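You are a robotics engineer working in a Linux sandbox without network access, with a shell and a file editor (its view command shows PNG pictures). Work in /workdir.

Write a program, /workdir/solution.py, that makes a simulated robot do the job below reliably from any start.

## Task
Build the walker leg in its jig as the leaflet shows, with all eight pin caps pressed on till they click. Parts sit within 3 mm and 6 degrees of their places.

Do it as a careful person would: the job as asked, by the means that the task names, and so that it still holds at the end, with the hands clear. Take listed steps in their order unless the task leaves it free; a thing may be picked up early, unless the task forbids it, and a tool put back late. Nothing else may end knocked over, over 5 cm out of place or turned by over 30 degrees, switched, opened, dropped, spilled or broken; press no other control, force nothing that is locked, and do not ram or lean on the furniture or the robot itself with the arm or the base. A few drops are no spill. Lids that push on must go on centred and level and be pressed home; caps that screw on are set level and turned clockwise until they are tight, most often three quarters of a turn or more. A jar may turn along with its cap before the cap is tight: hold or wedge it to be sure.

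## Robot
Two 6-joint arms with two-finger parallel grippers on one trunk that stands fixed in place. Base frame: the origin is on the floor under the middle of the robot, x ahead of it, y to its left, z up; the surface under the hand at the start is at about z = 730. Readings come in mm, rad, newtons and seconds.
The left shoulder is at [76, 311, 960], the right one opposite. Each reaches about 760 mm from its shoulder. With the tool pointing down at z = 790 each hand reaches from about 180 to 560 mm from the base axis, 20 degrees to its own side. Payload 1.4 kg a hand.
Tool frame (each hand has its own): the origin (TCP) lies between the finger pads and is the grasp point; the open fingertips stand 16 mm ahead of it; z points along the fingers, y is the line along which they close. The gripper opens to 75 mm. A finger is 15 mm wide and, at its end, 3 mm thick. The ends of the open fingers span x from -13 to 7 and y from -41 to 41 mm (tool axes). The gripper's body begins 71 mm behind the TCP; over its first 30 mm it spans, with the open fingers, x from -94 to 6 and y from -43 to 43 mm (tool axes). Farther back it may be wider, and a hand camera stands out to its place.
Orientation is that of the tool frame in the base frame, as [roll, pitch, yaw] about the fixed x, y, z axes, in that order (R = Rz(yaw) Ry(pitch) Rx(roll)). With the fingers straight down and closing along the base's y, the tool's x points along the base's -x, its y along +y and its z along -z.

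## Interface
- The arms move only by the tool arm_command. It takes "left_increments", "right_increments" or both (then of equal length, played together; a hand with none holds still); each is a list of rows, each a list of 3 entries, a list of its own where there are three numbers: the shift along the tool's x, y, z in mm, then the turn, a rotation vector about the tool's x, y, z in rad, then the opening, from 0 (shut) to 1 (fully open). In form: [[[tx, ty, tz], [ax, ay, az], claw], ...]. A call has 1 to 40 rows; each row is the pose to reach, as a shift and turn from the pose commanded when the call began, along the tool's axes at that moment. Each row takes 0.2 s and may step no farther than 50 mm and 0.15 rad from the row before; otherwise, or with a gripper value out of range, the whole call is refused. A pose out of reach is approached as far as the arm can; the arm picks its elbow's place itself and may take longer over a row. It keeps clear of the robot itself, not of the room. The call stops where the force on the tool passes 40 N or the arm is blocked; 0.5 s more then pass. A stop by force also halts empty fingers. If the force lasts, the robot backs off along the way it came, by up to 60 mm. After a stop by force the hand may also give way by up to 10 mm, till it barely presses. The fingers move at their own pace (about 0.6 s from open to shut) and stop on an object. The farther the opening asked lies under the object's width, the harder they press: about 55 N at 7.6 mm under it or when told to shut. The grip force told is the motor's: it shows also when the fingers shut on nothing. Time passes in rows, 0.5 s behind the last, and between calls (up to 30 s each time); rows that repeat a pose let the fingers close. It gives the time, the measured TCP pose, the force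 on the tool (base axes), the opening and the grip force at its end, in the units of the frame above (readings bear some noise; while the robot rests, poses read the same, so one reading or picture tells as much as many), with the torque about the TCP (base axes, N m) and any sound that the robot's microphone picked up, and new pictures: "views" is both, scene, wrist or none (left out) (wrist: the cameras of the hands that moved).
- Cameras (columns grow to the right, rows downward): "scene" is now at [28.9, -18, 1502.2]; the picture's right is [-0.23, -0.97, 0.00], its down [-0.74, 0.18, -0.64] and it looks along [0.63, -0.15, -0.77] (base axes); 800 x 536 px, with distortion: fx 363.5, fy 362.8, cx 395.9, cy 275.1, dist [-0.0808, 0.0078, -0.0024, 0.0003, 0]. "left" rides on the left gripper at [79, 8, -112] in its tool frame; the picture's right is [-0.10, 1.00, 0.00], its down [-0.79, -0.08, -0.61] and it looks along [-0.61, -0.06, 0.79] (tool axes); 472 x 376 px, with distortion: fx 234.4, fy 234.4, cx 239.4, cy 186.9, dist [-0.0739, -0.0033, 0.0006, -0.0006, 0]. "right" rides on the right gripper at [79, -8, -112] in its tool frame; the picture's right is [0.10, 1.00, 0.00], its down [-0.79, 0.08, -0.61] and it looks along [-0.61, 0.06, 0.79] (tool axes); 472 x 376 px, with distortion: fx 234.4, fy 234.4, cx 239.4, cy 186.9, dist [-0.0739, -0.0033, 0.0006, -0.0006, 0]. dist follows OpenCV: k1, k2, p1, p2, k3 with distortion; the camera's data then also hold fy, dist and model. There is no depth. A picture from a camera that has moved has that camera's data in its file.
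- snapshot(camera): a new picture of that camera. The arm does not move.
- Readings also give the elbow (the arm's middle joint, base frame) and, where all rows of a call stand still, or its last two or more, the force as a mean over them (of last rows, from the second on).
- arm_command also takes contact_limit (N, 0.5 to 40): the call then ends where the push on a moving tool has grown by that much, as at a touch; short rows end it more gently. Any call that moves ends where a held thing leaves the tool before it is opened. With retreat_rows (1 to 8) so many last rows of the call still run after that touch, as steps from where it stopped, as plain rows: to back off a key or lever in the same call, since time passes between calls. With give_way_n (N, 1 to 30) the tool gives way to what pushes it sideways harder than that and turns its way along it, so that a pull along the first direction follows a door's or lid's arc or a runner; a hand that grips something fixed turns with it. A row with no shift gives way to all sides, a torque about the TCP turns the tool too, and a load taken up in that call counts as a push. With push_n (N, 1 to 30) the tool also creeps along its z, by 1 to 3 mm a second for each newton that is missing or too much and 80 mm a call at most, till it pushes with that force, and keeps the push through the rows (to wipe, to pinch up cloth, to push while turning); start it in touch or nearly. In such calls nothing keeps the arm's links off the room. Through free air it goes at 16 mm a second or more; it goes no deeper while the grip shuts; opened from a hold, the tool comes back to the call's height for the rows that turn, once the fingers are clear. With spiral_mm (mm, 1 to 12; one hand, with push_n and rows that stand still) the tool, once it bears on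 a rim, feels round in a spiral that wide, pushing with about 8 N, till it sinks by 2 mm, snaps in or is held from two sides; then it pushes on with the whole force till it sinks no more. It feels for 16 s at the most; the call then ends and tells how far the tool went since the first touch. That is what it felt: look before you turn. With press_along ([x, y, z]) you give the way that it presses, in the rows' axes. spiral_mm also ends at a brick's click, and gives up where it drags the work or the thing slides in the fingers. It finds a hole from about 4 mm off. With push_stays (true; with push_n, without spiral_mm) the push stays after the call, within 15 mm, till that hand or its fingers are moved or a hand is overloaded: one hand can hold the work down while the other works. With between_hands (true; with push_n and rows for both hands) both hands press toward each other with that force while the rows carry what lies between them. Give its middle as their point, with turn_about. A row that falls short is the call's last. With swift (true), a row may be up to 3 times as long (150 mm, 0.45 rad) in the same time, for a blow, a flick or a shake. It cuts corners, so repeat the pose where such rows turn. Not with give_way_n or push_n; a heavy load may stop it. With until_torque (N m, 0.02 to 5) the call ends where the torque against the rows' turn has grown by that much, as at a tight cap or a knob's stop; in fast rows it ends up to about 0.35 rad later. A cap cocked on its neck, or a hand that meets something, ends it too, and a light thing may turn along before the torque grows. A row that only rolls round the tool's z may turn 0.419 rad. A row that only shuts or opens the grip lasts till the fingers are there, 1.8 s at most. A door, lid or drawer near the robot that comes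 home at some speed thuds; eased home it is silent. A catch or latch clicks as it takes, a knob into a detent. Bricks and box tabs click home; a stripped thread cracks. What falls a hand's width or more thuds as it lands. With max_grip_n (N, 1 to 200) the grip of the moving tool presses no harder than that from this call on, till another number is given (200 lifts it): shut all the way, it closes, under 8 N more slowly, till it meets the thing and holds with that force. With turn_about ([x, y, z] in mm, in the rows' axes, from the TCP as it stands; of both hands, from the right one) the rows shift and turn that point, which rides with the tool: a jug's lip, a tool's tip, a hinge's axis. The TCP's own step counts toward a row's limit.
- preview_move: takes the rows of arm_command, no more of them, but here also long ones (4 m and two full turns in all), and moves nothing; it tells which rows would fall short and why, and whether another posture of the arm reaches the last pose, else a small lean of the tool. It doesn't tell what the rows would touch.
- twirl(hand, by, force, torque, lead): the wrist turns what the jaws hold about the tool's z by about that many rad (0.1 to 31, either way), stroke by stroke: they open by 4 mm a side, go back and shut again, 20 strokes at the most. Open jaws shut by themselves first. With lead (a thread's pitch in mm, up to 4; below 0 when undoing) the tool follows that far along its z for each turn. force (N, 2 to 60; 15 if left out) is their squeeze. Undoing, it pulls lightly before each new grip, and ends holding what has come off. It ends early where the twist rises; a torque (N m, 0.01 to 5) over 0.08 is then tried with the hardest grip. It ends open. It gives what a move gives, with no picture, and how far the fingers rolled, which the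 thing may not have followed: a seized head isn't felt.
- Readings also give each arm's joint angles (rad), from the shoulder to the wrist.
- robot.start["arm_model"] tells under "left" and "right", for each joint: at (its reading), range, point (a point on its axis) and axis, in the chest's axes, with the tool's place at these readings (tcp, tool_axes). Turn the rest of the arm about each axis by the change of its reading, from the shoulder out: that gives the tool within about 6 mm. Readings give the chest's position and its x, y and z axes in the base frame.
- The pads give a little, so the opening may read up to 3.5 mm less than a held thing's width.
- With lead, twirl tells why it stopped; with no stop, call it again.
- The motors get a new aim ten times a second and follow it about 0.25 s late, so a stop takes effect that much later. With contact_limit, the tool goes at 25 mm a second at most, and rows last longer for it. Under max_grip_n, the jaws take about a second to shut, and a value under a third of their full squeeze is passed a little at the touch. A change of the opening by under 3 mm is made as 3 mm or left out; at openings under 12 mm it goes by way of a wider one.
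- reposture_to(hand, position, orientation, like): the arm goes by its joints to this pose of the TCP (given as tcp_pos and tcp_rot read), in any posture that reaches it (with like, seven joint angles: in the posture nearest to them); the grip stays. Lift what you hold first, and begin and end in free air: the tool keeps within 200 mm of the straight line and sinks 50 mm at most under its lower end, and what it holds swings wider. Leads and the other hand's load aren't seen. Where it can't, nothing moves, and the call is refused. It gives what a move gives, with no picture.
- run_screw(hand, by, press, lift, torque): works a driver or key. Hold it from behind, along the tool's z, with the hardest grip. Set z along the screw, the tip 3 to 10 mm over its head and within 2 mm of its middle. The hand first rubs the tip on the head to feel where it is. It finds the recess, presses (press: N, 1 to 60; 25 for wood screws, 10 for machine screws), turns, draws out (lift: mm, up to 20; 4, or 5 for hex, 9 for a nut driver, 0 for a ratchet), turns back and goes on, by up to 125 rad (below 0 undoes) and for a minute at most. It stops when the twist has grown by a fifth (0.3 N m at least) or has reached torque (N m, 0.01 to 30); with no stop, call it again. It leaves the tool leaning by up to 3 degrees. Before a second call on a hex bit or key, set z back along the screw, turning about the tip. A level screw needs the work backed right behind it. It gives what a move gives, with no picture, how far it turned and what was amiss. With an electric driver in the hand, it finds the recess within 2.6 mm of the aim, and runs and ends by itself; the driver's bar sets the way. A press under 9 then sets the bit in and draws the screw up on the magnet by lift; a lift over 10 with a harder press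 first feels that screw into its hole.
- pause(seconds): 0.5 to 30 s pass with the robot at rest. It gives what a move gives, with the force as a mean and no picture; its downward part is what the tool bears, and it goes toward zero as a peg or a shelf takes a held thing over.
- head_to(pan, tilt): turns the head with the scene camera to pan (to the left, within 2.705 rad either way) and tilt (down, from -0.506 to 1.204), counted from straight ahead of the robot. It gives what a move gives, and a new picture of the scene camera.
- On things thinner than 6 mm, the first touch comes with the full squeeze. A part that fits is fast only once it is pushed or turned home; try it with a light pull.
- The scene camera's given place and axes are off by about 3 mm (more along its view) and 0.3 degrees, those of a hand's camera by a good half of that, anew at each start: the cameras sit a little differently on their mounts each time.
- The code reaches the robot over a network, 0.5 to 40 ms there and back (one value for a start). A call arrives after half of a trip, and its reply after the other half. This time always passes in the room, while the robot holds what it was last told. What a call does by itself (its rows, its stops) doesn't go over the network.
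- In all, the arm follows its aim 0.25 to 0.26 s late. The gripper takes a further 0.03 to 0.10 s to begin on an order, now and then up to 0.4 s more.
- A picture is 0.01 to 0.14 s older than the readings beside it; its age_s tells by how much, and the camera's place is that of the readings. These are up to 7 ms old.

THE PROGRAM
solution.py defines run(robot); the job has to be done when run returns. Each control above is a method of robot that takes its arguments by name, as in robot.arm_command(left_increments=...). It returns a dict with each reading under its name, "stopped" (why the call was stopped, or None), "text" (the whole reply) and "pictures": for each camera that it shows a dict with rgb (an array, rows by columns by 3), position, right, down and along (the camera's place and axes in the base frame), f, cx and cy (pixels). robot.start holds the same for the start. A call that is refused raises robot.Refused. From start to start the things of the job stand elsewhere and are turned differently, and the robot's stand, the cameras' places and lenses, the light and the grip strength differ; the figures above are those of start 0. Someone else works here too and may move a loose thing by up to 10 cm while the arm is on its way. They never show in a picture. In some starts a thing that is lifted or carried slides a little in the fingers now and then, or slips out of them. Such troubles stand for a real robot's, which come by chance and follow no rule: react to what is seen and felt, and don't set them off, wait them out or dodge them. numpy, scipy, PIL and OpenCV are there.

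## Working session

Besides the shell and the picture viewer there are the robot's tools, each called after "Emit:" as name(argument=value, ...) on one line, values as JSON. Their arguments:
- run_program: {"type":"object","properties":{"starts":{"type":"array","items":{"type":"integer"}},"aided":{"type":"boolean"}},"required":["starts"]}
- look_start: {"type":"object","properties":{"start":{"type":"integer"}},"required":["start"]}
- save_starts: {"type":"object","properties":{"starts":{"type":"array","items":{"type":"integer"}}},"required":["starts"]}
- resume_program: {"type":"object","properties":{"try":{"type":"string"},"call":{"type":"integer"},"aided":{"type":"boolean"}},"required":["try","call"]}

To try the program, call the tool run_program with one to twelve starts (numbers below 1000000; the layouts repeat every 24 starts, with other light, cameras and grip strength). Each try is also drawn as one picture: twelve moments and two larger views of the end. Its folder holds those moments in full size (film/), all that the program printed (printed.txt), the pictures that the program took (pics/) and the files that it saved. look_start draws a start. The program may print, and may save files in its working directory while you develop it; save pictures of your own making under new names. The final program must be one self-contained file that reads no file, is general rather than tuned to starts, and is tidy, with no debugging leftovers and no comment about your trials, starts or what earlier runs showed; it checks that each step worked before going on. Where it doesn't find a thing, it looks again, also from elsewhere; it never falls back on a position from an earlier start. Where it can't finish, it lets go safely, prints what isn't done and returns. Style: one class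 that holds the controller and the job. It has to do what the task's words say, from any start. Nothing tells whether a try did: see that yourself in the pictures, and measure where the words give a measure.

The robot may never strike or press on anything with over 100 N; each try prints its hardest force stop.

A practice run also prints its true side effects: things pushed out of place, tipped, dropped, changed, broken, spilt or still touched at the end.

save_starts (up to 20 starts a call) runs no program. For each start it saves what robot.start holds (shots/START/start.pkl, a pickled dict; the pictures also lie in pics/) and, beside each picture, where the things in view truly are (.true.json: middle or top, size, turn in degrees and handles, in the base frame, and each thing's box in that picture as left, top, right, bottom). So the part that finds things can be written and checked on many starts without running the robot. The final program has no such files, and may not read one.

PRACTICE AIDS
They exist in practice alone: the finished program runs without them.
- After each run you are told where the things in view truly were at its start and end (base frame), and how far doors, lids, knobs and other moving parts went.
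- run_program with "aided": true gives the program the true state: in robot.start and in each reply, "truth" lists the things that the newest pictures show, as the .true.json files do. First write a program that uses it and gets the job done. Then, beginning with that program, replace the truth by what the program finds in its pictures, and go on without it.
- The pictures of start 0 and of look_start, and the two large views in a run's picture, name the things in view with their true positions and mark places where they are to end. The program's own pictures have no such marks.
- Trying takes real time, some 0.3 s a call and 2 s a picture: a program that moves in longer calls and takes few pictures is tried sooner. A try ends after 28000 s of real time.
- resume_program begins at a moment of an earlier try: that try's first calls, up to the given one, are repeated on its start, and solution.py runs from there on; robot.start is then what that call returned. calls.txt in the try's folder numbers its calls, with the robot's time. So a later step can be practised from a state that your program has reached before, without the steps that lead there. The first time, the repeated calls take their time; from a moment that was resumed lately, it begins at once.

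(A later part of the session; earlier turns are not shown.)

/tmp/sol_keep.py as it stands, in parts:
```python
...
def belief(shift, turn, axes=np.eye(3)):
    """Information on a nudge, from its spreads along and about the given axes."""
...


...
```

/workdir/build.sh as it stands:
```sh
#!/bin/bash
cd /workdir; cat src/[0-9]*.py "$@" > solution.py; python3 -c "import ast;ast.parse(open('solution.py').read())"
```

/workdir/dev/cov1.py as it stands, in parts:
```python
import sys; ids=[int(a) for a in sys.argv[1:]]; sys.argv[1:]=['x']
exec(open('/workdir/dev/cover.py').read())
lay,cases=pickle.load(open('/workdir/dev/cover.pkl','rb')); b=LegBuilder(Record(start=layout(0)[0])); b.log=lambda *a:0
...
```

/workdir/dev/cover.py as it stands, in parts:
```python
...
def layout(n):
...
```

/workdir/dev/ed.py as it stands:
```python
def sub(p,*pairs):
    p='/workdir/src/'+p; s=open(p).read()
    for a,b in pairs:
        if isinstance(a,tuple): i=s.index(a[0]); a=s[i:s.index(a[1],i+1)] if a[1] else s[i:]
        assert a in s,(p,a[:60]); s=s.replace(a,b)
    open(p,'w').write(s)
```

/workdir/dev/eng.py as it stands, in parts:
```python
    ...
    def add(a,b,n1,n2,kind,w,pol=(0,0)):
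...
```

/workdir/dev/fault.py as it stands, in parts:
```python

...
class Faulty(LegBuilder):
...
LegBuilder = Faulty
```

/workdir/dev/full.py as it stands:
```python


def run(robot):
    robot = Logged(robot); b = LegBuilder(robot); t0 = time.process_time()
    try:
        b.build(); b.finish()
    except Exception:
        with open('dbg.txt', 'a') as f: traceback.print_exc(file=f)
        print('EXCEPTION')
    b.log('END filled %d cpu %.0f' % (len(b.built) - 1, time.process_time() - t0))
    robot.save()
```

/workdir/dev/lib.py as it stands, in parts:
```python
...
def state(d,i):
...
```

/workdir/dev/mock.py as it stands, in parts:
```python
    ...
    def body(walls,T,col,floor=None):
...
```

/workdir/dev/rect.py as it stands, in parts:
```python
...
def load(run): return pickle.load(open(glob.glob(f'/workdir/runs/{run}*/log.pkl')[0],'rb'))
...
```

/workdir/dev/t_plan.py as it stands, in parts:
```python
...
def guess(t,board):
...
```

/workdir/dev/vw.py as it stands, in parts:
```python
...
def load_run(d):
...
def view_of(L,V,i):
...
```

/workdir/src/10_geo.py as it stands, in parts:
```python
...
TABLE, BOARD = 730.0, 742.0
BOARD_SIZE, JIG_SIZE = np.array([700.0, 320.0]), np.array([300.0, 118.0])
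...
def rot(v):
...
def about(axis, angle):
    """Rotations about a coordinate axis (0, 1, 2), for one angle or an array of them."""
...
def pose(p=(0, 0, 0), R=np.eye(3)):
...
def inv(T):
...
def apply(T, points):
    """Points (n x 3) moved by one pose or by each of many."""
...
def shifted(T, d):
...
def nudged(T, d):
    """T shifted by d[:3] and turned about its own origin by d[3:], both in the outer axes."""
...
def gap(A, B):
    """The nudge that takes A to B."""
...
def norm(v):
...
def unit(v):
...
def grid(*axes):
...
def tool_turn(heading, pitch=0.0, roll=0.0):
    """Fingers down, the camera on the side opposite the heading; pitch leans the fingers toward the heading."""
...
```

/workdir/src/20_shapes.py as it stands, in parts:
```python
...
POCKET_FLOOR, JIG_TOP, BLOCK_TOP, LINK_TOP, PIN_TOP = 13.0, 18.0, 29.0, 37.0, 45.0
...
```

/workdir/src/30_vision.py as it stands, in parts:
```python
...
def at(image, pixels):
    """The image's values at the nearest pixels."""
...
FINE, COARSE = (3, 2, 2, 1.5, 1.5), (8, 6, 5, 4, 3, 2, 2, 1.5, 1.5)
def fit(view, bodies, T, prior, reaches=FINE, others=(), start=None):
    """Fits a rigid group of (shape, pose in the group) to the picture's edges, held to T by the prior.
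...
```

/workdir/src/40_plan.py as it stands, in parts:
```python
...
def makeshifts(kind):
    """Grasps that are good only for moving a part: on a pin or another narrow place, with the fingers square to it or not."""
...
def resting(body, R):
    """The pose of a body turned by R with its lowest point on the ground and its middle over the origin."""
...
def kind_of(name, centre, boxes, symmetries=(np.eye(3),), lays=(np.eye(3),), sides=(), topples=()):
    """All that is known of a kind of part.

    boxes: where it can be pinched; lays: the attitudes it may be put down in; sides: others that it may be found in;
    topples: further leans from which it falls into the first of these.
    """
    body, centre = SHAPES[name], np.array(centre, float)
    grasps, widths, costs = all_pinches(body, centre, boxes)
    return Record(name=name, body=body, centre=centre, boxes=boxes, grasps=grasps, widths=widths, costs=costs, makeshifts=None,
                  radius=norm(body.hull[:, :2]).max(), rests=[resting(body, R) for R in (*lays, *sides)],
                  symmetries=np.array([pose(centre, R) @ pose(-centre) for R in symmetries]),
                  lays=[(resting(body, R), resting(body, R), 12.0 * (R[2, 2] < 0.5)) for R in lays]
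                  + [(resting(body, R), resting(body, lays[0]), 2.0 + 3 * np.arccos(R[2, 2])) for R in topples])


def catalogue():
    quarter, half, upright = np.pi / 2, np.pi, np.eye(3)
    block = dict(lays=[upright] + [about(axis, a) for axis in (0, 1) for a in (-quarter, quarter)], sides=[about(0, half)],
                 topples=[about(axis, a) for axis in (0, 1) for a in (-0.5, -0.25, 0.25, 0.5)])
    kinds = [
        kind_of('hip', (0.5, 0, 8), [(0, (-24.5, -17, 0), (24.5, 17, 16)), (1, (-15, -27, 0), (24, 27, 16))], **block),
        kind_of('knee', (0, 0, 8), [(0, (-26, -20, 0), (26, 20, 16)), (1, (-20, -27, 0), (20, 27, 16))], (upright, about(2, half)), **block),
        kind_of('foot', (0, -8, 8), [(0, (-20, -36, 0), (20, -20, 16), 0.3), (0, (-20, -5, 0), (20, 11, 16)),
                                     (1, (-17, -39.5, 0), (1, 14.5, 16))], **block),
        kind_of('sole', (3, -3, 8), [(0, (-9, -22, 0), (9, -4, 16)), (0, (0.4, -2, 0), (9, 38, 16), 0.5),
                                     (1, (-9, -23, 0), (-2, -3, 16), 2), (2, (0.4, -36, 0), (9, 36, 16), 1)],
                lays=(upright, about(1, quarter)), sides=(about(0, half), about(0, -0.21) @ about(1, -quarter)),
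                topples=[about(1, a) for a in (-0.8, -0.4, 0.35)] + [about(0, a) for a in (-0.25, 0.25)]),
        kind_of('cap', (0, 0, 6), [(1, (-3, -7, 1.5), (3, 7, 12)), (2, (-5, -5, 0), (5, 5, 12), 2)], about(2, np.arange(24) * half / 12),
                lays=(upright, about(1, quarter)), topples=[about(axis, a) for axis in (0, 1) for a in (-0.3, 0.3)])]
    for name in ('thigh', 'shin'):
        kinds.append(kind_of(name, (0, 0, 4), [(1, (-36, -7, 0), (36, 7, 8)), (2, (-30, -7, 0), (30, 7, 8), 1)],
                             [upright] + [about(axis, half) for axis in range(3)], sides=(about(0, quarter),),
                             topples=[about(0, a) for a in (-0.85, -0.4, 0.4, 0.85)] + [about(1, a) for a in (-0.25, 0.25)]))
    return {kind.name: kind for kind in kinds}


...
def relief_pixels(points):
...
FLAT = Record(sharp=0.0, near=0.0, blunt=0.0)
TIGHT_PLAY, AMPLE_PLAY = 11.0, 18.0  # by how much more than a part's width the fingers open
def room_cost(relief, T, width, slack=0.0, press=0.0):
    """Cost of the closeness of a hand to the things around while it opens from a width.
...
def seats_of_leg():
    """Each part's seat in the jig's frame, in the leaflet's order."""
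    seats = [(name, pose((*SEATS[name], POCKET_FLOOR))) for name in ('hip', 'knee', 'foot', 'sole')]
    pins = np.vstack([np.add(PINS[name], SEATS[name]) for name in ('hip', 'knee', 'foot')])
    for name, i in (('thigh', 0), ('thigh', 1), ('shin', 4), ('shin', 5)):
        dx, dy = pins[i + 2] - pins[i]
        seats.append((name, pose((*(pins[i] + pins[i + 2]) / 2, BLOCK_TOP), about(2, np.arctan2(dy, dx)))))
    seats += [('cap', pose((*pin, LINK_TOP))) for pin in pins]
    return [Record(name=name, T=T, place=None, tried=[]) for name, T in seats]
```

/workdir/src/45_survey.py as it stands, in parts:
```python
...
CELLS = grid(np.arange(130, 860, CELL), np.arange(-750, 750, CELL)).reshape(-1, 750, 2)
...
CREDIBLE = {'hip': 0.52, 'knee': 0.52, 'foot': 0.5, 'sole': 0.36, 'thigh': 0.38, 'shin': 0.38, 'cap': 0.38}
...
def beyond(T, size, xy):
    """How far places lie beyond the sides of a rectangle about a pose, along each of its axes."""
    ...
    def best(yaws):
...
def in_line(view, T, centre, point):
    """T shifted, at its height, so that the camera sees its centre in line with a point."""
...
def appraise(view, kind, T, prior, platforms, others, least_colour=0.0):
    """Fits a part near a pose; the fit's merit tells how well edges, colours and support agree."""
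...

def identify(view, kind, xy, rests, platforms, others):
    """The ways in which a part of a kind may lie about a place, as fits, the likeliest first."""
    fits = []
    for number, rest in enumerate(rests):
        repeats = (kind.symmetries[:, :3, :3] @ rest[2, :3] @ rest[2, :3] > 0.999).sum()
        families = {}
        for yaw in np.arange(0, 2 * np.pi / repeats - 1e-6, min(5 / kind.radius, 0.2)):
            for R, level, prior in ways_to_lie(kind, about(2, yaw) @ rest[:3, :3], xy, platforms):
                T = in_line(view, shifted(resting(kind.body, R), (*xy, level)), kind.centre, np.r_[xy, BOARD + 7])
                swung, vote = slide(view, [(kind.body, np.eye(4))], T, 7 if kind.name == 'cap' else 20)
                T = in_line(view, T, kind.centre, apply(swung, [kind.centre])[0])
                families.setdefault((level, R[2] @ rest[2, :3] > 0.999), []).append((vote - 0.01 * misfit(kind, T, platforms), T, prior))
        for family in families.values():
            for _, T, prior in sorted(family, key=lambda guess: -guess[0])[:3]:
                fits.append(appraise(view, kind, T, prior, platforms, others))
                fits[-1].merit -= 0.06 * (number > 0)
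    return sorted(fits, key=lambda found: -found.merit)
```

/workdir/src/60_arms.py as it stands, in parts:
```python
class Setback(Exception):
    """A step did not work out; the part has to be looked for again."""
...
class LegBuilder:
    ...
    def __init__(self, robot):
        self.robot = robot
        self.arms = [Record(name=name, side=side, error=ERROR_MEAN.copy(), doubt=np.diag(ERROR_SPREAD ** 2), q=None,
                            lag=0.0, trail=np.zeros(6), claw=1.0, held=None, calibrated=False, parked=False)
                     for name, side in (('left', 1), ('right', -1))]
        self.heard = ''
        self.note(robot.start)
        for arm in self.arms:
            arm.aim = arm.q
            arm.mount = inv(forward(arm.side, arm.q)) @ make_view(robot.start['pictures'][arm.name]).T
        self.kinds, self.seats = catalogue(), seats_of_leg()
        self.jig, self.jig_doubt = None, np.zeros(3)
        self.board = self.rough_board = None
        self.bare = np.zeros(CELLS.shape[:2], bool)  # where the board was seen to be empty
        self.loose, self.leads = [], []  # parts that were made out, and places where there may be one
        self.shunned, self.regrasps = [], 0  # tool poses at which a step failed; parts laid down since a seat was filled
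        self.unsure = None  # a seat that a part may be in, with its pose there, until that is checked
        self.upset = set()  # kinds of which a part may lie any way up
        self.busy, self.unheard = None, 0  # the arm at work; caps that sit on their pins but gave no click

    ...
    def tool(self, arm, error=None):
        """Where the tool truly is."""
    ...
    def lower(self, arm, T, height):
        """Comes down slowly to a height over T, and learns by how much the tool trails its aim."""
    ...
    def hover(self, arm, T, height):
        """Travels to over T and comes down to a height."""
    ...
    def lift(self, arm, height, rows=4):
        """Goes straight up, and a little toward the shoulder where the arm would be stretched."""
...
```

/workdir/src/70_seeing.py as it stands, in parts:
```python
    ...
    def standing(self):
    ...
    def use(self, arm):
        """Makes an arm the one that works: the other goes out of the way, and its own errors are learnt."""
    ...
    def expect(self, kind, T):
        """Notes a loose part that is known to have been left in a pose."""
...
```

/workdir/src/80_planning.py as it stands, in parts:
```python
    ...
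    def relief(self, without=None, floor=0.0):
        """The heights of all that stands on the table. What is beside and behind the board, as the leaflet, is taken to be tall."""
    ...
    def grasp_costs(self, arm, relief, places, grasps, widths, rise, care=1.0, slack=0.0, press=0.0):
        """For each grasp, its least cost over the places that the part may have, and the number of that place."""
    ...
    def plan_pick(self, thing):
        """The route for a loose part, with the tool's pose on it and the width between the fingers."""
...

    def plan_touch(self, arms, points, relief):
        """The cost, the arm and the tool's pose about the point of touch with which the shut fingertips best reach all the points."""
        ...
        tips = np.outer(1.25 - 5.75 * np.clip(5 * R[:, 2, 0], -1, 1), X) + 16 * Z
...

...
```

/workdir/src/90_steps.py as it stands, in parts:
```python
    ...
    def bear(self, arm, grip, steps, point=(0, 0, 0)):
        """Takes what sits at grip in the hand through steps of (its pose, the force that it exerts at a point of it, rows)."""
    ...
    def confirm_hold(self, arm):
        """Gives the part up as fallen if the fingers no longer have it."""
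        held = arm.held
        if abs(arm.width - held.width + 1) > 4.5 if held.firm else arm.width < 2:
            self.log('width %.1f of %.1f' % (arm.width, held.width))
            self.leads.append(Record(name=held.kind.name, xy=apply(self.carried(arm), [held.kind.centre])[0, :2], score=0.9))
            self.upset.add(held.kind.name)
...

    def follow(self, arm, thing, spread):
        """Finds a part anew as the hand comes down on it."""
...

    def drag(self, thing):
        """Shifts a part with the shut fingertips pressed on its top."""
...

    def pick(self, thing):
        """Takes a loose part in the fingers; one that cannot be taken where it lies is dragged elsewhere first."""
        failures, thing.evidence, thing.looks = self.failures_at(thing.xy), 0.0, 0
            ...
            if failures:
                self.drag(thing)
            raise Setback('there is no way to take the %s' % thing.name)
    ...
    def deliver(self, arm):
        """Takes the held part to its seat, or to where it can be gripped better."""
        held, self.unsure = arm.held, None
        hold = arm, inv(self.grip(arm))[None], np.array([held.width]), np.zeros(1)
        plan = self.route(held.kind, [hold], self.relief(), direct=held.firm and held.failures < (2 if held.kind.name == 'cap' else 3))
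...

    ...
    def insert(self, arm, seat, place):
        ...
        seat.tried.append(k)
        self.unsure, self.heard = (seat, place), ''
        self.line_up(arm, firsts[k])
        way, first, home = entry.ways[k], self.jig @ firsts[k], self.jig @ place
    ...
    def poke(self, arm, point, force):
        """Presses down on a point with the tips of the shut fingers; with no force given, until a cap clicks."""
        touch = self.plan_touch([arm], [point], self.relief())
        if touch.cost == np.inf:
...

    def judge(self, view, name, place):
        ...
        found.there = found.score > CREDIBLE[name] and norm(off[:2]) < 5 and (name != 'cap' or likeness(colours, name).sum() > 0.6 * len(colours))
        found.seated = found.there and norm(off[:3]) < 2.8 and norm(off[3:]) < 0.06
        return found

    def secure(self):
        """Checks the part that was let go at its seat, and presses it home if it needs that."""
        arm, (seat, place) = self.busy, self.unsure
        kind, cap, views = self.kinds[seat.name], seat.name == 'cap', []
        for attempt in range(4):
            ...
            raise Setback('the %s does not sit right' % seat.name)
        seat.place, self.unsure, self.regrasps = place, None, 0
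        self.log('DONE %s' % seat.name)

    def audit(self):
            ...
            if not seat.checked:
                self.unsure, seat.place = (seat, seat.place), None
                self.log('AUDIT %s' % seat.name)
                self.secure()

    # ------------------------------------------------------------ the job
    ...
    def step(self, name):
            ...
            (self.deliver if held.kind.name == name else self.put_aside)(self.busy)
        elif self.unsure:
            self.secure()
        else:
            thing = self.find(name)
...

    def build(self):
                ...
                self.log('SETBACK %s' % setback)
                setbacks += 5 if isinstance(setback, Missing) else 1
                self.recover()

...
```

```bash
cd /workdir && for d in runs/02[056]*; do grep -h "judge sole" $d/dbg.txt | sed 's/.*judge sole //; s/ n[0-9]* jig.*like [0-9.]* //' | tr '\n' ';' ; echo " ${d#runs/}"; done | cut -c1-260; cat > /tmp/a.py <<'E'
exec(open('/workdir/dev/lib.py').read())
b=state('026_start42',146)
t=[t for t in b.loose if t.name=='sole'][0]; print(t.T.round(2)); kind=t.kind; relief=b.relief(t)
arm=b.arms[1]
cost,place=b.grasp_costs(arm,relief,t.T@kind.symmetries,kind.grasps,kind.widths,40); k=np.isfinite(cost); print(k.sum(),np.unique(kind.widths[k]))
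spots=b.spots(relief,kind); print(len(spots))
for release,rest,pen in kind.lays:
    c=room_cost(FLAT,shifted(release,1.5*Z)@kind.grasps[k],kind.widths[k]); T=release@kind.grasps[k]
    print(release[2,:3].round(2),np.isfinite(c).sum(),T[np.isfinite(c),2,2].min() if np.isfinite(c).any() else None)
E
python3 /tmp/a.py; python3 dev/vw.py 026_start42 127 136 140 146 sc=3 cols=2 crop=120,40,360,230
```

```text
 020_start26
 020_start27
 020_start30
 020_start31
 020_start32
 020_start33
 020_start35
 020_start36
 020_start38
 020_start43
 020_start44
 020_start46
0.76 0.27 0.30[0.0 0.4 -0.4|1.02 -0.85 -0.67];0.79 0.79 0.59[0.4 -0.3 0.8|0.24 -0.57 -0.22];0.75 0.74 0.73[0.1 -0.5 1.5|1.45 0.73 0.11];0.80 0.39 0.37[-0.5 -0.1 0.8|2.95 0.08 0.13]; 025_start15
0.53 0.50 0.39[0.6 0.8 0.3|1.53 0.20 0.23];0.67 0.59 0.58[-0.2 -0.4 1.8|1.13 -0.87 -0.61];0.65 0.64 0.57[0.3 0.4 1.0|0.36 -0.05 -0.48];0.00 0.00 0.00[0.0 0.0 0.0|0.00 0.00 0.00];0.60 0.59 0.38[-0.1 -0.2 0.2|0.88 0.59 -0.32];0.48 0.45 0.45[0.2 0.1 -0.1|-1.57 0.
0.77 0.78 0.75[-0.4 0.3 2.4|0.43 0.13 0.35];0.76 0.76 0.51[0.1 0.5 0.1|0.65 -0.12 0.24];0.88 0.87 0.86[0.4 0.1 1.2|-0.13 0.78 0.17];0.89 0.86 0.73[0.2 -0.1 0.1|-0.35 0.10 -0.47];0.65 0.65 0.63[-0.3 0.2 1.1|-1.28 0.15 -0.38]; 025_start18
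0.64 0.65 0.64[-0.4 0.4 0.1|0.60 -1.78 -0.73];0.65 0.63 0.54[-0.4 0.2 -0.2|-0.31 -0.61 0.01];0.54 0.58 0.58[-0.1 -0.4 -1.5|-0.10 -0.44 -0.50];0.00 0.00 0.00[0.0 0.0 0.0|0.00 0.00 0.00];0.56 0.44 0.31[-0.2 0.1 -0.5|-0.37 0.65 -0.12];0.65 0.65 0.43[0.3 0.5 1.5|-
0.66 0.65 0.51[-0.1 0.0 0.0|-0.19 -0.40 -0.45];0.54 0.60 0.59[0.4 0.0 0.5|0.35 -0.70 -0.41];0.78 0.78 0.77[1.1 0.1 1.5|-0.11 -0.16 -0.28];0.73 0.44 0.38[-0.2 -0.1 0.2|-1.23 -0.38 0.41];0.70 0.43 0.30[0.2 0.7 1.4|-1.97 -0.70 0.99]; 025_start41
0.57 0.57 0.30[0.5 0.2 0.4|0.75 0.25 0.55];0.66 0.65 0.56[-0.3 0.4 0.9|0.49 0.03 0.15];0.62 0.62 0.61[-0.4 0.6 1.8|-0.97 0.27 -0.07];0.79 0.75 0.70[0.3 0.2 -0.3|-0.45 1.68 -1.08];0.79 0.77 0.77[1.0 0.2 1.1|-1.47 0.73 0.04]; 025_start45
0.75 0.76 0.72[-0.0 0.3 0.6|0.10 0.71 -0.07];0.76 0.75 0.53[-0.6 0.6 0.6|-0.41 -0.49 0.25];0.47 0.53 0.33[0.4 1.4 1.8|-1.01 -0.10 0.33];0.68 0.67 0.65[-0.1 0.4 1.2|-0.90 0.22 0.33];0.54 0.52 0.23[-0.7 -0.1 -0.5|-0.51 -0.11 -0.23]; 025_start55
0.75 0.75 0.73[0.2 0.2 0.6|0.19 -0.26 0.12];0.57 0.62 0.61[0.5 -0.1 1.3|0.53 -0.77 -0.24];0.80 0.79 0.78[0.6 0.0 0.4|-0.19 0.37 -0.12];0.00 0.00 0.00[0.0 0.0 0.0|0.00 0.00 0.00];0.65 0.65 0.30[0.4 -0.3 -0.0|-1.31 0.05 0.26];0.57 0.55 0.53[0.4 0.4 0.7|-0.17 0.1
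0.68 0.68 0.52[-0.8 -0.3 2.6|0.49 -0.78 -0.56];0.80 0.79 0.72[-0.1 0.1 0.9|0.90 -0.92 0.73];0.77 0.77 0.75[-0.4 -0.0 1.0|1.77 -0.15 0.78];0.80 0.41 0.40[-0.3 -0.3 0.9|2.58 -0.39 -0.71]; 025_start62
0.61 0.60 0.37[0.8 0.3 -0.0|-0.24 -0.63 -0.05];0.63 0.63 0.28[-0.1 0.1 0.2|0.78 -0.41 -0.03];0.79 0.80 0.80[0.2 0.1 4.3|-0.03 0.33 0.33];0.61 0.59 0.38[-0.5 0.4 -0.4|0.97 0.39 0.29];0.00 0.00 0.00[0.0 0.0 0.0|0.00 0.00 0.00];0.60 0.60 0.30[-0.1 -0.0 0.8|2.15 -
0.47 0.32 0.26[1.0 -0.6 -0.7|-0.84 0.16 -0.10];0.74 0.73 0.70[-0.1 0.3 0.1|0.11 0.47 0.27];0.54 0.55 0.56[-0.9 0.1 0.3|-1.40 0.23 0.23];0.00 0.00 0.00[0.0 0.0 0.0|0.00 0.00 0.00];0.58 0.58 0.31[0.3 0.3 -0.5|0.73 -0.12 -0.04];0.72 0.69 0.70[-0.2 0.1 -0.4|-0.90 
0.72 0.71 0.70[0.0 -0.2 2.2|0.42 -1.05 -0.74];0.70 0.70 0.70[-0.2 -0.3 2.3|0.36 -0.69 0.32];0.76 0.74 0.72[0.0 0.0 -0.6|0.72 -0.17 0.03];0.81 0.45 0.39[0.1 0.4 -0.1|1.82 -0.13 -0.63];0.67 0.68 0.68[0.0 -0.1 1.6|1.45 1.16 -0.23]; 025_start70
 026_start28
0.81 0.80 0.59[0.0 0.4 -1.8|-0.08 -0.72 -0.00];0.71 0.70 0.61[-0.7 0.4 1.0|0.48 0.16 0.29];0.72 0.68 0.65[-0.7 -0.2 0.4|-2.38 -0.11 0.20];0.00 0.00 0.00[0.0 0.0 0.0|0.00 0.00 0.00];0.71 0.71 0.33[0.2 0.2 -0.4|0.42 0.16 0.15];0.77 0.45 0.38[0.4 0.4 0.8|-2.80 0.
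0.75 0.74 0.55[-1.2 -0.3 3.1|0.54 -0.29 0.13];0.61 0.63 0.62[1.4 -0.2 5.1|0.84 0.77 -0.10];0.67 0.67 0.46[0.4 -0.0 1.5|-3.85 -0.39 -0.18];0.65 0.66 0.35[0.5 1.1 -0.2|3.45 0.64 0.18]; 026_start39
0.75 0.75 0.75[0.0 0.3 1.1|0.49 1.07 0.06];0.75 0.74 0.70[-0.8 -0.0 1.3|0.02 1.02 -0.03];0.73 0.72 0.70[-0.4 0.3 1.1|-0.95 0.64 -0.27];0.00 0.00 0.00[0.0 0.0 0.0|0.00 0.00 0.00];0.58 0.58 0.31[0.2 -0.1 0.1|-0.06 -0.04 0.50];0.56 0.55 0.27[-0.7 0.2 -0.1|-0.82 0
 026_start42
0.72 0.73 0.73[-0.2 0.3 1.2|2.55 0.36 0.73];0.70 0.68 0.56[-0.6 0.3 -0.8|0.50 0.04 -0.36];0.70 0.64 0.63[-0.6 -0.3 -0.1|-1.63 -0.48 -0.36];0.00 0.00 0.00[0.0 0.0 0.0|0.00 0.00 0.00];0.76 0.75 0.33[-0.3 0.1 -0.5|-0.06 0.65 0.09];0.71 0.47 0.41[0.0 0.2 -0.2|0.05
[[  -0.16   -0.99   -0.    417.05]
 [  -0.99    0.16   -0.01 -264.94]
 [   0.01    0.     -1.    758.08]
 [   0.      0.      0.      1.  ]]
1676 [ 8.6 18.  20. ]
432
[0. 0. 1.] 0 None
[-1.  0.  0.] 0 None
[0.72 0.   0.7 ] 0 None
[0.39 0.   0.92] 0 None
[-0.34  0.    0.94] 0 None
[ 0.   -0.25  0.97] 0 None
[0.   0.25 0.97] 0 None
```

View /tmp/m.png

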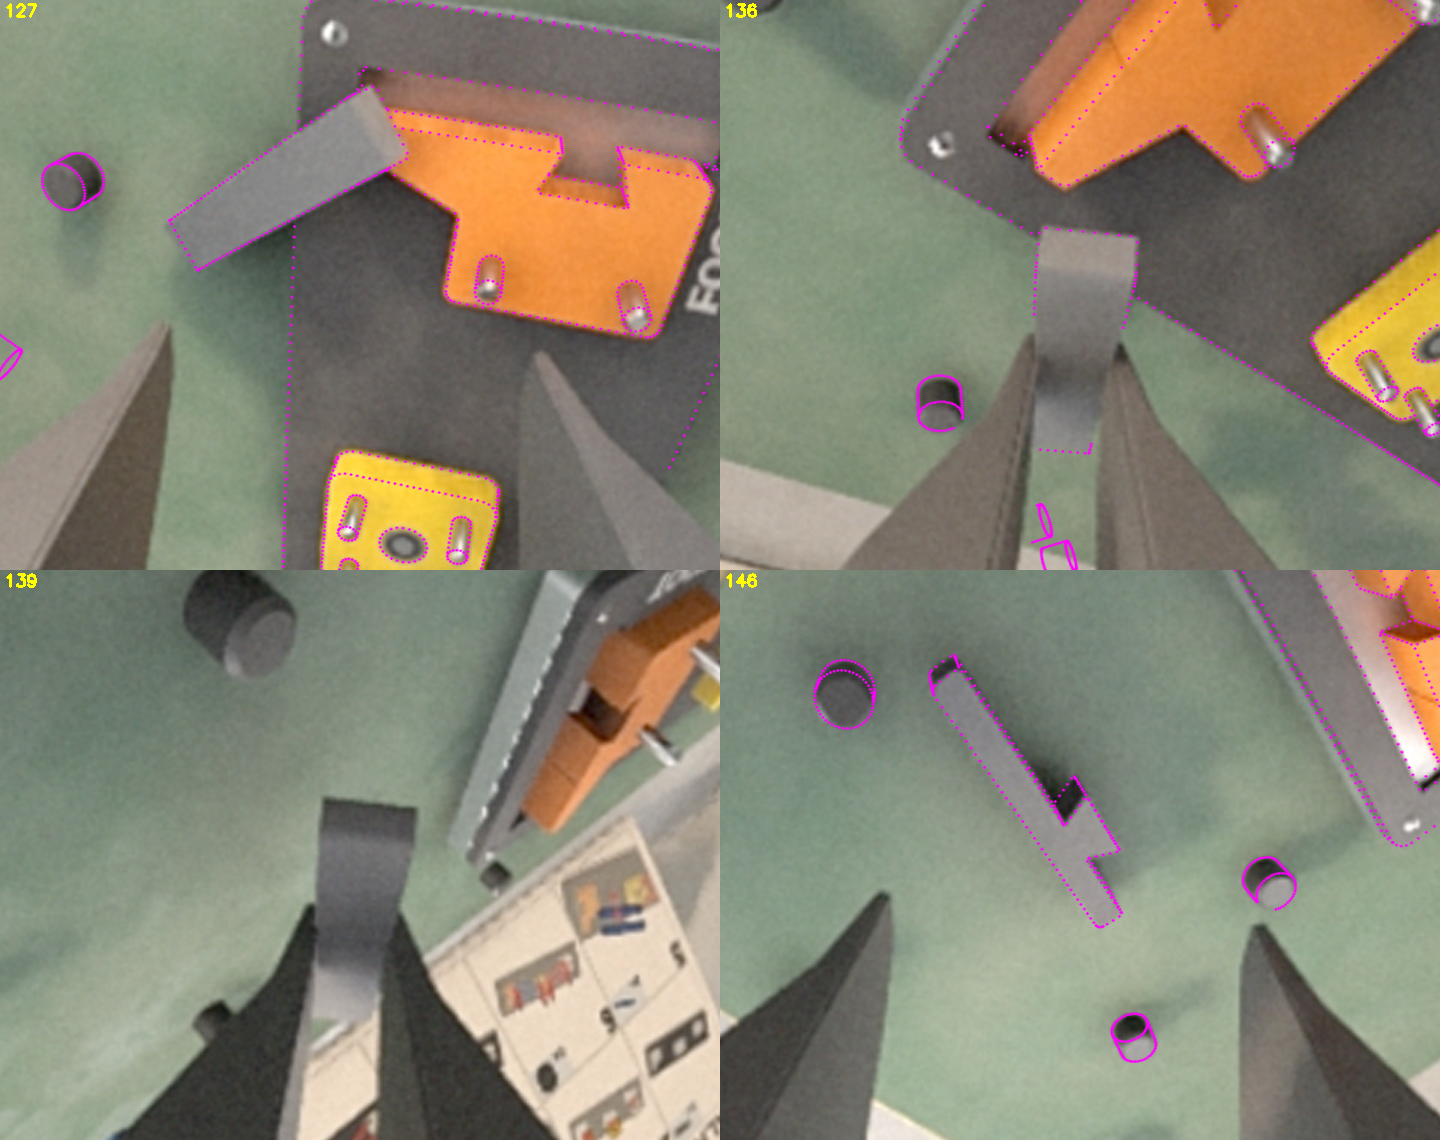

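```bash
cd /workdir && python3 dev/replay.py 026_start28 38 | tail -2; cat > /tmp/a.py <<'E'
exec(open('/workdir/dev/vw.py').read().split("if __name__")[0])
b=state('026_start28',38); L,V=load_run('026_start28'); kind=b.kinds['hip']
platforms=[(b.board, BOARD_SIZE, BOARD, TABLE), (b.jig, JIG_SIZE, BOARD + JIG_TOP, BOARD)]
for i in (38,42,110,116):
    v=view_of(L,V,i); t=time.time()
    f=identify(v,kind,np.array([428,142.]),kind.rests,platforms,b.standing()); print(i,'%.1fs'%(time.time()-t),[(round(x.merit,2),x.T[2,:3].round(2)) for x in f[:2]])
    for name,starts in (('flat',[np.zeros(3)]),('tilts',[0.2*a for a in (X,Y,-X,-Y)])):
        t=time.time(); out=[]
        for turn in starts:
            T=nudged(f[0].T,np.r_[0,0,0,turn]); T=in_line(v,shifted(T,5*Z),kind.centre,apply(f[0].T,[kind.centre])[0])
            pr=belief((8,8,7),0.25)
            g=fit(v,[(kind.body,np.eye(4))],T,pr,COARSE,b.standing()); out.append(appraise(v,kind,g.T,pr,platforms,b.standing()))
        print('   ',name,'%.1fs'%(time.time()-t),[(round(x.merit,2),x.T[2,:3].round(2),round(apply(x.T,kind.body.hull)[:,2].min(),1)) for x in out])
E
python3 /tmp/a.py | sed 's/np.float64//g; s/array//g'
```

```text
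38 0.7s [((0.44), ([0., 0., 1.])), ((0.44), ([0.01, 0.  , 1.  ]))]
    flat 0.0s [((0.72), ([0.01, 0.19, 0.98]), (741.8))]
    tilts 0.1s [((0.72), ([0.01, 0.19, 0.98]), (741.7)), ((0.72), ([0.01, 0.19, 0.98]), (741.8)), ((0.72), ([0.01, 0.19, 0.98]), (741.8)), ((0.72), ([0.01, 0.19, 0.98]), (741.8))]
42 0.7s [((0.48), ([0.01, 0.01, 1.  ])), ((0.48), ([0.01, 0.01, 1.  ]))]
    flat 0.0s [((0.8), ([0.03, 0.25, 0.97]), (739.1))]
    tilts 0.1s [((0.8), ([0.03, 0.25, 0.97]), (739.1)), ((0.81), ([0.08, 0.25, 0.96]), (737.7)), ((0.81), ([0.08, 0.25, 0.96]), (737.8)), ((0.8), ([0.03, 0.25, 0.97]), (739.1))]
110 0.7s [((0.42), ([0.  , 0.01, 1.  ])), ((0.42), ([0.01, 0.01, 1.  ]))]
    flat 0.0s [((0.72), ([0.01, 0.19, 0.98]), (743.2))]
    tilts 0.1s [((0.72), ([0.01, 0.19, 0.98]), (743.2)), ((-3.18), ([ 0.11, -0.29,  0.95]), (731.9)), ((0.72), ([0.01, 0.19, 0.98]), (743.1)), ((0.72), ([0.01, 0.19, 0.98]), (743.2))]
116 0.7s [((0.49), ([0.01, 0.  , 1.  ])), ((0.49), ([0.01, 0.  , 1.  ]))]
    flat 0.0s [((0.78), ([0.04, 0.24, 0.97]), (739.3))]
    tilts 0.1s [((0.78), ([0.04, 0.24, 0.97]), (739.3)), ((0.78), ([0.09, 0.24, 0.97]), (738.1)), ((0.78), ([0.09, 0.24, 0.97]), (738.1)), ((0.78), ([0.04, 0.24, 0.97]), (739.3))]
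```

```bash
cd /workdir && cat > /tmp/e.py <<'E'
exec(open('/workdir/dev/ed.py').read())
sub('40_plan.py',
 ('''    topples: further leans from which it falls into the first of these.''', '''    topples: further leans, from each of which it falls into the nearest of the lays.'''),
 ('''                  + [(resting(body, R), resting(body, lays[0]), 2.0 + 3 * np.arccos(R[2, 2])) for R in topples])''',
  '''                  + [(resting(body, R), resting(body, max(lays, key=lambda lay: lay[2] @ R[2])), 2.0 + 3 * np.arccos(R[2, 2])) for R in topples])'''),
 ("topples=[about(1, a) for a in (-0.8, -0.4, 0.35)]", "topples=[about(1, a) for a in (-0.8, -0.4, 0.35, 1.85, 2.1)]"),
 ("place=None, tried=[])", "place=None, aimed=None, unsure=False, tried=[])"))
sub('45_survey.py',
 ('''    return sorted(fits, key=lambda found: -found.merit)
''', '''    best = max(fits, key=lambda found: found.merit, default=None)
    if best and kind.name != 'cap' and 0.2 < best.merit < CREDIBLE[kind.name] + 0.25:
        fits.append(propped(view, best, platforms, others))
    return sorted(fits, key=lambda found: -found.merit)
'''),
 ("def identify(", '''def propped(view, guess, platforms, others):
    """Fits a part that may lean or lie on another one."""
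    kind, centre = guess.kind, apply(guess.T, [guess.kind.centre])[0]
    T = in_line(view, shifted(guess.T, 5 * Z), kind.centre, centre)
    T = fit(view, [(kind.body, np.eye(4))], T, belief((8, 8, 7), 0.25), COARSE, others).T
    drop = min((level - apply(T, kind.body.hull)[:, 2].min() for _, _, *levels in platforms for level in levels), key=abs)
    if drop > -5:
        T = in_line(view, shifted(T, drop * Z), kind.centre, apply(T, [kind.centre])[0])
    found = appraise(view, kind, T, belief((4, 4, 1), 0.04), platforms, others)
    found.merit -= 0.12
    return found


def identify('''))
sub('60_arms.py', ("        self.unsure = None  # a seat that a part may be in, with its pose there, until that is checked\n", ""))
sub('80_planning.py',
 (("    def plan_touch(", None), '''    def plan_touch(self, arms, stations):
        """The cost, the arm and the tool's pose about the point of touch with which the shut fingertips best reach all (point, relief)."""
        R = tool_turn(*grid(np.arange(24) * np.pi / 12, (-0.15, 0, 0.2, 0.4, 0.6, 0.75), (-0.5, -0.2, 0, 0.2, 0.5)).T)
        tips = np.outer(1.25 - 5.75 * np.clip(5 * R[:, 2, 0], -1, 1), X) + 16 * Z
        hands = pose(R=R) @ pose(-tips)
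        costs = np.array([sum(self.grasp_costs(arm, relief, pose(point)[None], hands, np.zeros(len(R)), 40, 2.0)[0]
                              for point, relief in stations) for arm in arms])
        i, j = np.unravel_index(costs.argmin(), costs.shape)
        return Record(cost=costs[i, j], arm=arms[i], hand=hands[j])

    def shifts(self, thing, relief):
        """Shifts over free ground after which a part could be taken, the best first."""
        kind, options = thing.kind, []
        grasps, widths, costs = (a[::7] for a in makeshifts(kind))
        points = apply(thing.T, kind.body.points[::3])
        ceiling = TABLE if points[:, 2].min() < TABLE + 4 and np.abs(thing.T[2, :3]).max() > 0.99 else BOARD
        rest = max((rest[:3, :3] for rest in kind.rests + [kind.rests[0] @ S for S in kind.symmetries]), key=lambda R: R[2] @ thing.T[2, :3])
        level = rot(np.cross(thing.T[:3, :3] @ rest[2], Z)) @ thing.T[:3, :3]
        for shift in grid((-70, -35, -14, 0, 14, 24), (-110, -50, -14, 0, 14, 50, 110), [0]):
            T = shifted(resting(kind.body, level), (*(thing.xy + shift[:2]), 0))
            outline = apply(T, kind.body.hull)[:, :2]
            on_board = beyond(self.board, BOARD_SIZE, T[:2, 3]).max() < -8
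            beside = beyond(self.board, BOARD_SIZE, outline).max(1).min() > 3 and outline[:, 0].min() > self.board[0, 3] - BOARD_SIZE[1] / 2
            swept = points + np.linspace(0.5, 1, 8)[:, None, None] * shift
            if norm(shift) and (on_board or beside) and at(relief.sharp, relief_pixels(swept)).max() < ceiling + 1:
                places = shifted(T, (BOARD if on_board else TABLE) * Z) @ kind.symmetries
                cost = min((self.grasp_costs(arm, relief, places, grasps, widths, 40, press=3.0)[0] + costs).min() for arm in self.arms)
                options.append((cost + abs(norm(shift) - 45) / 30, shift))
        return [shift for cost, shift in sorted(options, key=lambda option: option[0]) if cost < np.inf]

    def plan_shove(self, thing):
        """A touch with the points from which and to which the fingertips push a part, so that it can be taken; or None."""
        before, after = self.relief(), self.relief(thing)
        centre, points = apply(thing.T, [thing.kind.centre])[0], apply(thing.T, thing.kind.body.points)
        for shift in self.shifts(thing, after):
            way = unit(shift)
            band = points[np.abs((points - centre) @ np.cross(Z, way)) < 6]
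            rear = centre + way * ((band - centre) @ way).min()
            rear[2] = max(band[(band - rear) @ way < 6, 2].min(), at(after.near, relief_pixels(rear + shift))) + 3
            for start in (rear - 10 * way, rear - 18 * way):
                touch = self.plan_touch(self.arms, [(start, before), (rear + shift, after)])
                if touch.cost < np.inf:
                    touch.start, touch.end, touch.shift = start, rear + shift, shift
                    return touch
'''))
sub('90_steps.py',
 (("    def drag(self, thing):", "    def pick("), '''    def shove(self, thing):
        """Shifts a part along the ground with the shut fingertips."""
        plan = self.plan_shove(thing)
        if plan is None:
            return
        arm, tip, planned = plan.arm, inv(plan.hand), thing.T
        self.log('SHOVE %s %s by %s %s' % (thing.name, thing.xy.round(), plan.shift, arm.name))
        self.use(arm)
        arm.claw = 1.0
        self.hover(arm, shifted(plan.hand, plan.start), 40)
        for spread, height, claw in ((5, 25, 1.0), (2, 0, 0.0)):
            self.follow(arm, thing, spread)
            arm.claw, error = claw, gap(planned, thing.T)[:3]
            self.lower(arm, shifted(plan.hand, plan.start + error), height)
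        self.bear(arm, tip, [(pose(plan.end + error), 1.5 * unit(plan.shift), int(norm(plan.end - plan.start) / 5) + 3)])
        self.log('  shoved', gap(pose(plan.end + error), self.tool(arm) @ tip))
        self.loose = [other for other in self.loose if other is not thing]
        self.expect(thing.kind, shifted(thing.T, plan.shift))
        self.upset.add(thing.name)
        self.lift(arm, 50)

'''),
 ("is dragged elsewhere first", "is pushed elsewhere first"), ("self.drag(thing)", "self.shove(thing)"),
 ("self.plan_touch([arm], [point], self.relief())", "self.plan_touch([arm], [(point + 6 * Z, self.relief())])"),
 ("        held, self.unsure = arm.held, None\n", "        held = arm.held\n        for seat in self.seats:\n            seat.unsure = False\n"),
 ("        self.unsure, self.heard = (seat, place), ''\n", "        seat.aimed, seat.unsure, self.heard = place, True, ''\n"),
 ("norm(off[:3]) < 2.8 and norm(off[3:]) < 0.06", "norm(off[:3]) < 2.8 and norm(apply(found.T, body.hull) - apply(home, body.hull)).max() < 3.8"),
 ("    def secure(self):\n        \"\"\"Checks the part that was let go at its seat,", "    def secure(self, seat):\n        \"\"\"Checks a part that was let go at its seat,"),
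 ("        arm, (seat, place) = self.busy, self.unsure\n", "        arm, place = self.busy, seat.aimed\n"),
 ("            self.unsure = None\n", "            seat.unsure = False\n"),
 ("        seat.place, self.unsure, self.regrasps = place, None, 0\n", "        seat.place, seat.unsure, self.heard, self.regrasps = place, False, '', 0\n"),
 ("                self.unsure, seat.place = (seat, seat.place), None\n", "                seat.place, seat.unsure = None, True\n"),
 ("                self.secure()\n", "                self.secure(seat)\n"),
 ("        elif self.unsure:\n            self.secure()\n", "        elif unsure := [seat for seat in self.seats if seat.unsure]:\n            self.secure(unsure[0])\n"),
 ("                setbacks += 5 if isinstance(setback, Missing) else 1\n", '''                setbacks += 1
                if isinstance(setback, Missing):  # the part may be in a seat where it was not made out
                    setbacks += 4
                    for seat in self.seats:
                        seat.unsure = seat.place is None and seat.aimed is not None
'''))
E
python3 /tmp/e.py; grep -n "self.secure\|unsure" src/*.py; cat > /tmp/a.py <<'E'
exec(open('/workdir/dev/lib.py').read())
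b=state('026_start42',146)
t=[t for t in b.loose if t.name=='sole'][0]
t0=time.time(); p=b.plan_pick(t); print(time.time()-t0, p and (p.cost,p.width,p.place[2,:3],p.makeshift,p.tool[2,2]))
t0=time.time(); p=b.plan_shove(t); print(time.time()-t0, p and (p.cost,p.start,p.end,p.shift,p.hand[:3,2]))
E
python3 /tmp/a.py; cat dev/cover.py
```

```text
src/40_plan.py:189:    return [Record(name=name, T=T, place=None, aimed=None, unsure=False, tried=[]) for name, T in seats]
src/90_steps.py:124:            seat.unsure = False
src/90_steps.py:176:        seat.aimed, seat.unsure, self.heard = place, True, ''
src/90_steps.py:265:            seat.unsure = False
src/90_steps.py:271:        seat.place, seat.unsure, self.heard, self.regrasps = place, False, '', 0
src/90_steps.py:291:                seat.place, seat.unsure = None, True
src/90_steps.py:293:                self.secure(seat)
src/90_steps.py:316:        elif unsure := [seat for seat in self.seats if seat.unsure]:
src/90_steps.py:317:            self.secure(unsure[0])
src/90_steps.py:346:                        seat.unsure = seat.place is None and seat.aimed is not None
23.209791898727417 (np.float64(70.6587641589324), np.float64(20.0), array([-0.86,  0.  , -0.5 ]), False, np.float64(-0.9896564930502603))
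2.941204309463501 (np.float64(1.0569804453193872), array([ 419.52, -246.55,  745.  ]), array([ 419.52, -306.55,  745.  ]), array([  0, -50,   0]), array([-0.05,  0.19, -0.98]))
# planner coverage on synthetic placements: python3 dev/cover.py gen | run <part 0|1> <tag> [only: tag of earlier results to redo the hard ones]
exec(open('/workdir/dev/lib.py').read())
import json
def layout(n):
    st=pickle.load(open(f'/workdir/shots/{n}/start.pkl','rb')); tr=json.load(open(f'/workdir/shots/{n}/pics/000_scene.true.json'))['things']
    return st,tr
def settle(kind,R,xy,board):
    T=shifted(resting(kind.body,R),(*xy,0)); c=apply(T,[kind.centre])[0]; out=beyond(board,BOARD_SIZE,c[:2]); pts=apply(T,kind.body.points)
    if out.max()<-1: return shifted(T,BOARD*Z)
    if beyond(board,BOARD_SIZE,pts[:,:2]).max(1).min()>0: return shifted(T,TABLE*Z)
    axis=out.argmax(); away=board[:3,axis]*np.sign((c[:2]-board[:2,3])@board[:2,axis]); e=np.r_[c[:2],0]-out[axis]*away
    for a in np.arange(0.02,0.65,.01):
        U=shifted(pose(e,rot(a*np.cross(Z,away)))@pose(-e)@T,BOARD*Z)
        if apply(U,kind.body.hull)[:,2].min()<TABLE+.2: return U
    if kind.name=='cap' and np.random.rand()<.5: R=about(2,np.random.rand()*7)@about(1,np.pi/2); T=shifted(resting(kind.body,R),(*xy,0)); pts=apply(T,kind.body.points)
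    return shifted(T,TABLE*Z+away*(np.random.uniform(1,12)-((pts-e)@away).min()))
if sys.argv[1]=='gen':
    np.random.seed(1); K=catalogue(); cases=[]; total=0; lay=[]
    for n in range(24):
        st,tr=layout(n); v=make_view(st['pictures']['scene']); board=find_board(v); jig=[pose([*t['centre'][:2],742],about(2,np.radians(t['yaw']))) for t in tr if t['name']=='leg jig'][0]
        if board is None: board=pose(jig[:3,3]+[38,2,0],about(2,np.pi/2))
        lay.append((board,jig,np.array([t['centre'][:2] for t in tr if t['name'] in NAME])))
        rel=(lay[-1][2]-board[:2,3]); print(n,board[:2,3].round(),int(np.degrees(np.arctan2(board[1,0],board[0,0]))),jig[:2,3],rel.min(0).round(),rel.max(0).round(),end=' | ' if n%2==0 else '\n')
    allrel=np.vstack([l[2]-l[0][:2,3] for l in lay])
    for it in range(100):
        n=it%24; board,jig,_=lay[n]
        for name in ['hip','knee','foot','sole','thigh','thigh','shin','shin']+['cap']*8:
            k=K[name]
            while True:
                m=np.random.randint(24); xy=lay[m][2][np.random.randint(len(lay[m][2]))]-lay[m][0][:2,3]+board[:2,3]+np.random.normal(0,4,2)
                R=about(2,np.random.uniform(0,2*np.pi)); T=settle(k,R,xy,board)
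                if beyond(jig,JIG_SIZE,apply(T,k.body.hull)[:,:2]).max(1).min()>12: break
            if T[2,3]<741 and T[2,2]>.99 and name in('sole','thigh','shin') and np.random.rand()<.4:
                T=settle(k,R@k.rests[np.random.randint(len(k.rests))][:3,:3],T[:2,3],board)
            if abs(apply(T,k.body.hull)[:,2].min()-742)>.1 or xy[0]>570 or xy[0]<290: cases.append((it,n,name,T))
    pickle.dump((lay,cases),open('/workdir/dev/cover.pkl','wb')); print(len(cases))
if sys.argv[1]=='run':
    lay,cases=pickle.load(open('/workdir/dev/cover.pkl','rb')); part=int(sys.argv[2]); res={}; cv2.setNumThreads(1)
    if len(sys.argv)>4:
        old={**pickle.load(open(f'/tmp/cov_{sys.argv[4]}0.pkl','rb')),**pickle.load(open(f'/tmp/cov_{sys.argv[4]}1.pkl','rb'))}; ids=[i for i in old if old[i][0]>25]
    else: ids=list(range(len(cases)))
    b=LegBuilder(Record(start=layout(0)[0])); b.log=lambda *a:0
    for i in sorted(ids)[part::2]:
        it,n,name,T=cases[i]; b.board,b.jig=lay[n][:2]; b.bare=(beyond(b.board,BOARD_SIZE,CELLS).max(-1)<-2)
        order=list(dict.fromkeys(s.name for s in b.seats))
        for s in b.seats: s.place=s.T if order.index(s.name)<order.index(name) else None
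        k=b.kinds[name]; t=Record(kind=k,name=name,T=T,xy=apply(T,[k.centre])[0,:2],merit=.8); b.loose=[t]; t0=time.time()
        p=b.plan_pick(t); res[i]=(p.cost if p else np.inf,bool(p and p.seat),time.time()-t0)
    pickle.dump(res,open(f'/tmp/cov_{sys.argv[3]}{part}.pkl','wb'))
if sys.argv[1]=='show':
    lay,cases=pickle.load(open('/workdir/dev/cover.pkl','rb')); res={**pickle.load(open(f'/tmp/cov_{sys.argv[2]}0.pkl','rb')),**pickle.load(open(f'/tmp/cov_{sys.argv[2]}1.pkl','rb'))}
    c=np.array([r[0] for r in res.values()]); print(len(c),'none',np.isinf(c).sum(),'>35',(c>35).sum(),'>25',(c>25).sum(),'lays',sum(not r[1] for r in res.values()),'time %.1f max %.1f'%(np.mean([r[2] for r in res.values()]),max(r[2] for r in res.values())))
    print('layouts with none: %d of 100'%len({cases[i][0] for i in res if np.isinf(res[i][0])}))
    out=[]
    for i in sorted(res,key=lambda i:(cases[i][2],cases[i][3][0,3])):
        if res[i][0]>float(sys.argv[3]):
            it,n,name,T=cases[i]; out.append('%d %s(%d,%d,%d) t%d y%d e%d:%.0f'%(i,name,*T[:3,3],np.degrees(np.arccos(np.clip(T[2,2],-1,1))),np.degrees(np.arctan2(T[1,0],T[0,0])),beyond(lay[n][0],BOARD_SIZE,T[:2,3]).max(),res[i][0]))
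    print('; '.join(out))
```

```bash
cd /workdir && ls -t /tmp/cov_* | head -4; T=$(ls -t /tmp/cov_* | head -1 | sed 's/.*cov_//; s/[01].pkl//'); cat > dev/covs.py <<'E'
exec(open('/workdir/dev/cover.py').read().split("if sys.argv[1]=='gen'")[0])
lay,cases=pickle.load(open('/workdir/dev/cover.pkl','rb')); res={**pickle.load(open(f'/tmp/cov_{sys.argv[1]}0.pkl','rb')),**pickle.load(open(f'/tmp/cov_{sys.argv[1]}1.pkl','rb'))}
b=LegBuilder(Record(start=layout(0)[0])); b.log=lambda *a:0
for i in sorted(i for i in res if np.isinf(res[i][0])):
    it,n,name,T=cases[i]; b.board,b.jig=lay[n][:2]; b.bare=(beyond(b.board,BOARD_SIZE,CELLS).max(-1)<-2)
    order=list(dict.fromkeys(s.name for s in b.seats))
    for s in b.seats: s.place=s.T if order.index(s.name)<order.index(name) else None
    k=b.kinds[name]; t=Record(kind=k,name=name,T=T,xy=apply(T,[k.centre])[0,:2],merit=.8); b.loose=[t]; t0=time.time()
    p=b.plan_shove(t); print(i,name,T[:3,3].round(),'tilt %d yaw %d e%d'%(np.degrees(np.arccos(np.clip(T[2,2],-1,1))),np.degrees(np.arctan2(T[1,0],T[0,0])),beyond(lay[n][0],BOARD_SIZE,T[:2,3]).max()),len(b.shifts(t,b.relief(t))),p and (round(float(p.cost),1),p.shift),'%.0fs'%(time.time()-t0))
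E
python3 dev/covs.py $T
```

```text
/tmp/cov_c1.pkl
/tmp/cov_c0.pkl
/tmp/cov_b1.pkl
/tmp/cov_b0.pkl
25 shin [ 674. -150.  742.] tilt 0 yaw 120 e-21 20 (7.4, array([-70, -14,   0])) 13s
54 thigh [542.  67. 737.] tilt 30 yaw 81 e7 21 (7.5, array([-35,  14,   0])) 17s
77 thigh [ 655. -134.  736.] tilt 24 yaw 103 e12 12 (6.3, array([-70, -14,   0])) 5s
278 shin [658. -31. 730.] tilt 0 yaw 84 e20 1 None 2s
463 cap [700.  -9. 730.] tilt 0 yaw -4 e10 4 None 18s
538 thigh [ 547. -143.  730.] tilt 0 yaw 87 e9 7 None 4s
652 cap [704. -29. 730.] tilt 0 yaw -45 e8 4 None 8s
```

```bash
cd /workdir && cat > /tmp/e.py <<'E'
exec(open('/workdir/dev/ed.py').read())
sub('80_planning.py',
 ("        hands = pose(R=R) @ pose(-tips)\n", "        hands, shut = pose(R=R) @ pose(-tips), np.full(len(R), 4 - TIGHT_PLAY)\n"),
 ('''hands, np.zeros(len(R)), 40, 2.0)[0]
                              for point, relief in stations) for arm in arms])''', '''hands, shut, 40, 2.0)[0] for point, relief in stations)
                          for arm in arms])'''))
E
python3 /tmp/e.py; python3 dev/covs.py c
cat >> dev/fault.py <<'E'
def _pick(self, thing, pick=Faulty.pick):
    done = self.__dict__.setdefault('shoved', set())
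    if thing.name in ('thigh', 'cap') and thing.name not in done:
        done.add(thing.name); self.shove(thing); raise Setback('test shove')
    pick(self, thing)
Faulty.pick = _pick
E
./build.sh dev/harness.py dev/fault.py dev/full.py
```

```text
25 shin [ 674. -150.  742.] tilt 0 yaw 120 e-21 20 (6.4, array([-70, -14,   0])) 13s
54 thigh [542.  67. 737.] tilt 30 yaw 81 e7 21 (3.3, array([-35,  14,   0])) 17s
77 thigh [ 655. -134.  736.] tilt 24 yaw 103 e12 12 (5.7, array([-70, -14,   0])) 5s
278 shin [658. -31. 730.] tilt 0 yaw 84 e20 1 (13.6, array([   0, -110,    0])) 2s
463 cap [700.  -9. 730.] tilt 0 yaw -4 e10 4 None 19s
538 thigh [ 547. -143.  730.] tilt 0 yaw 87 e9 7 None 4s
652 cap [704. -29. 730.] tilt 0 yaw -45 e8 4 None 8s
```

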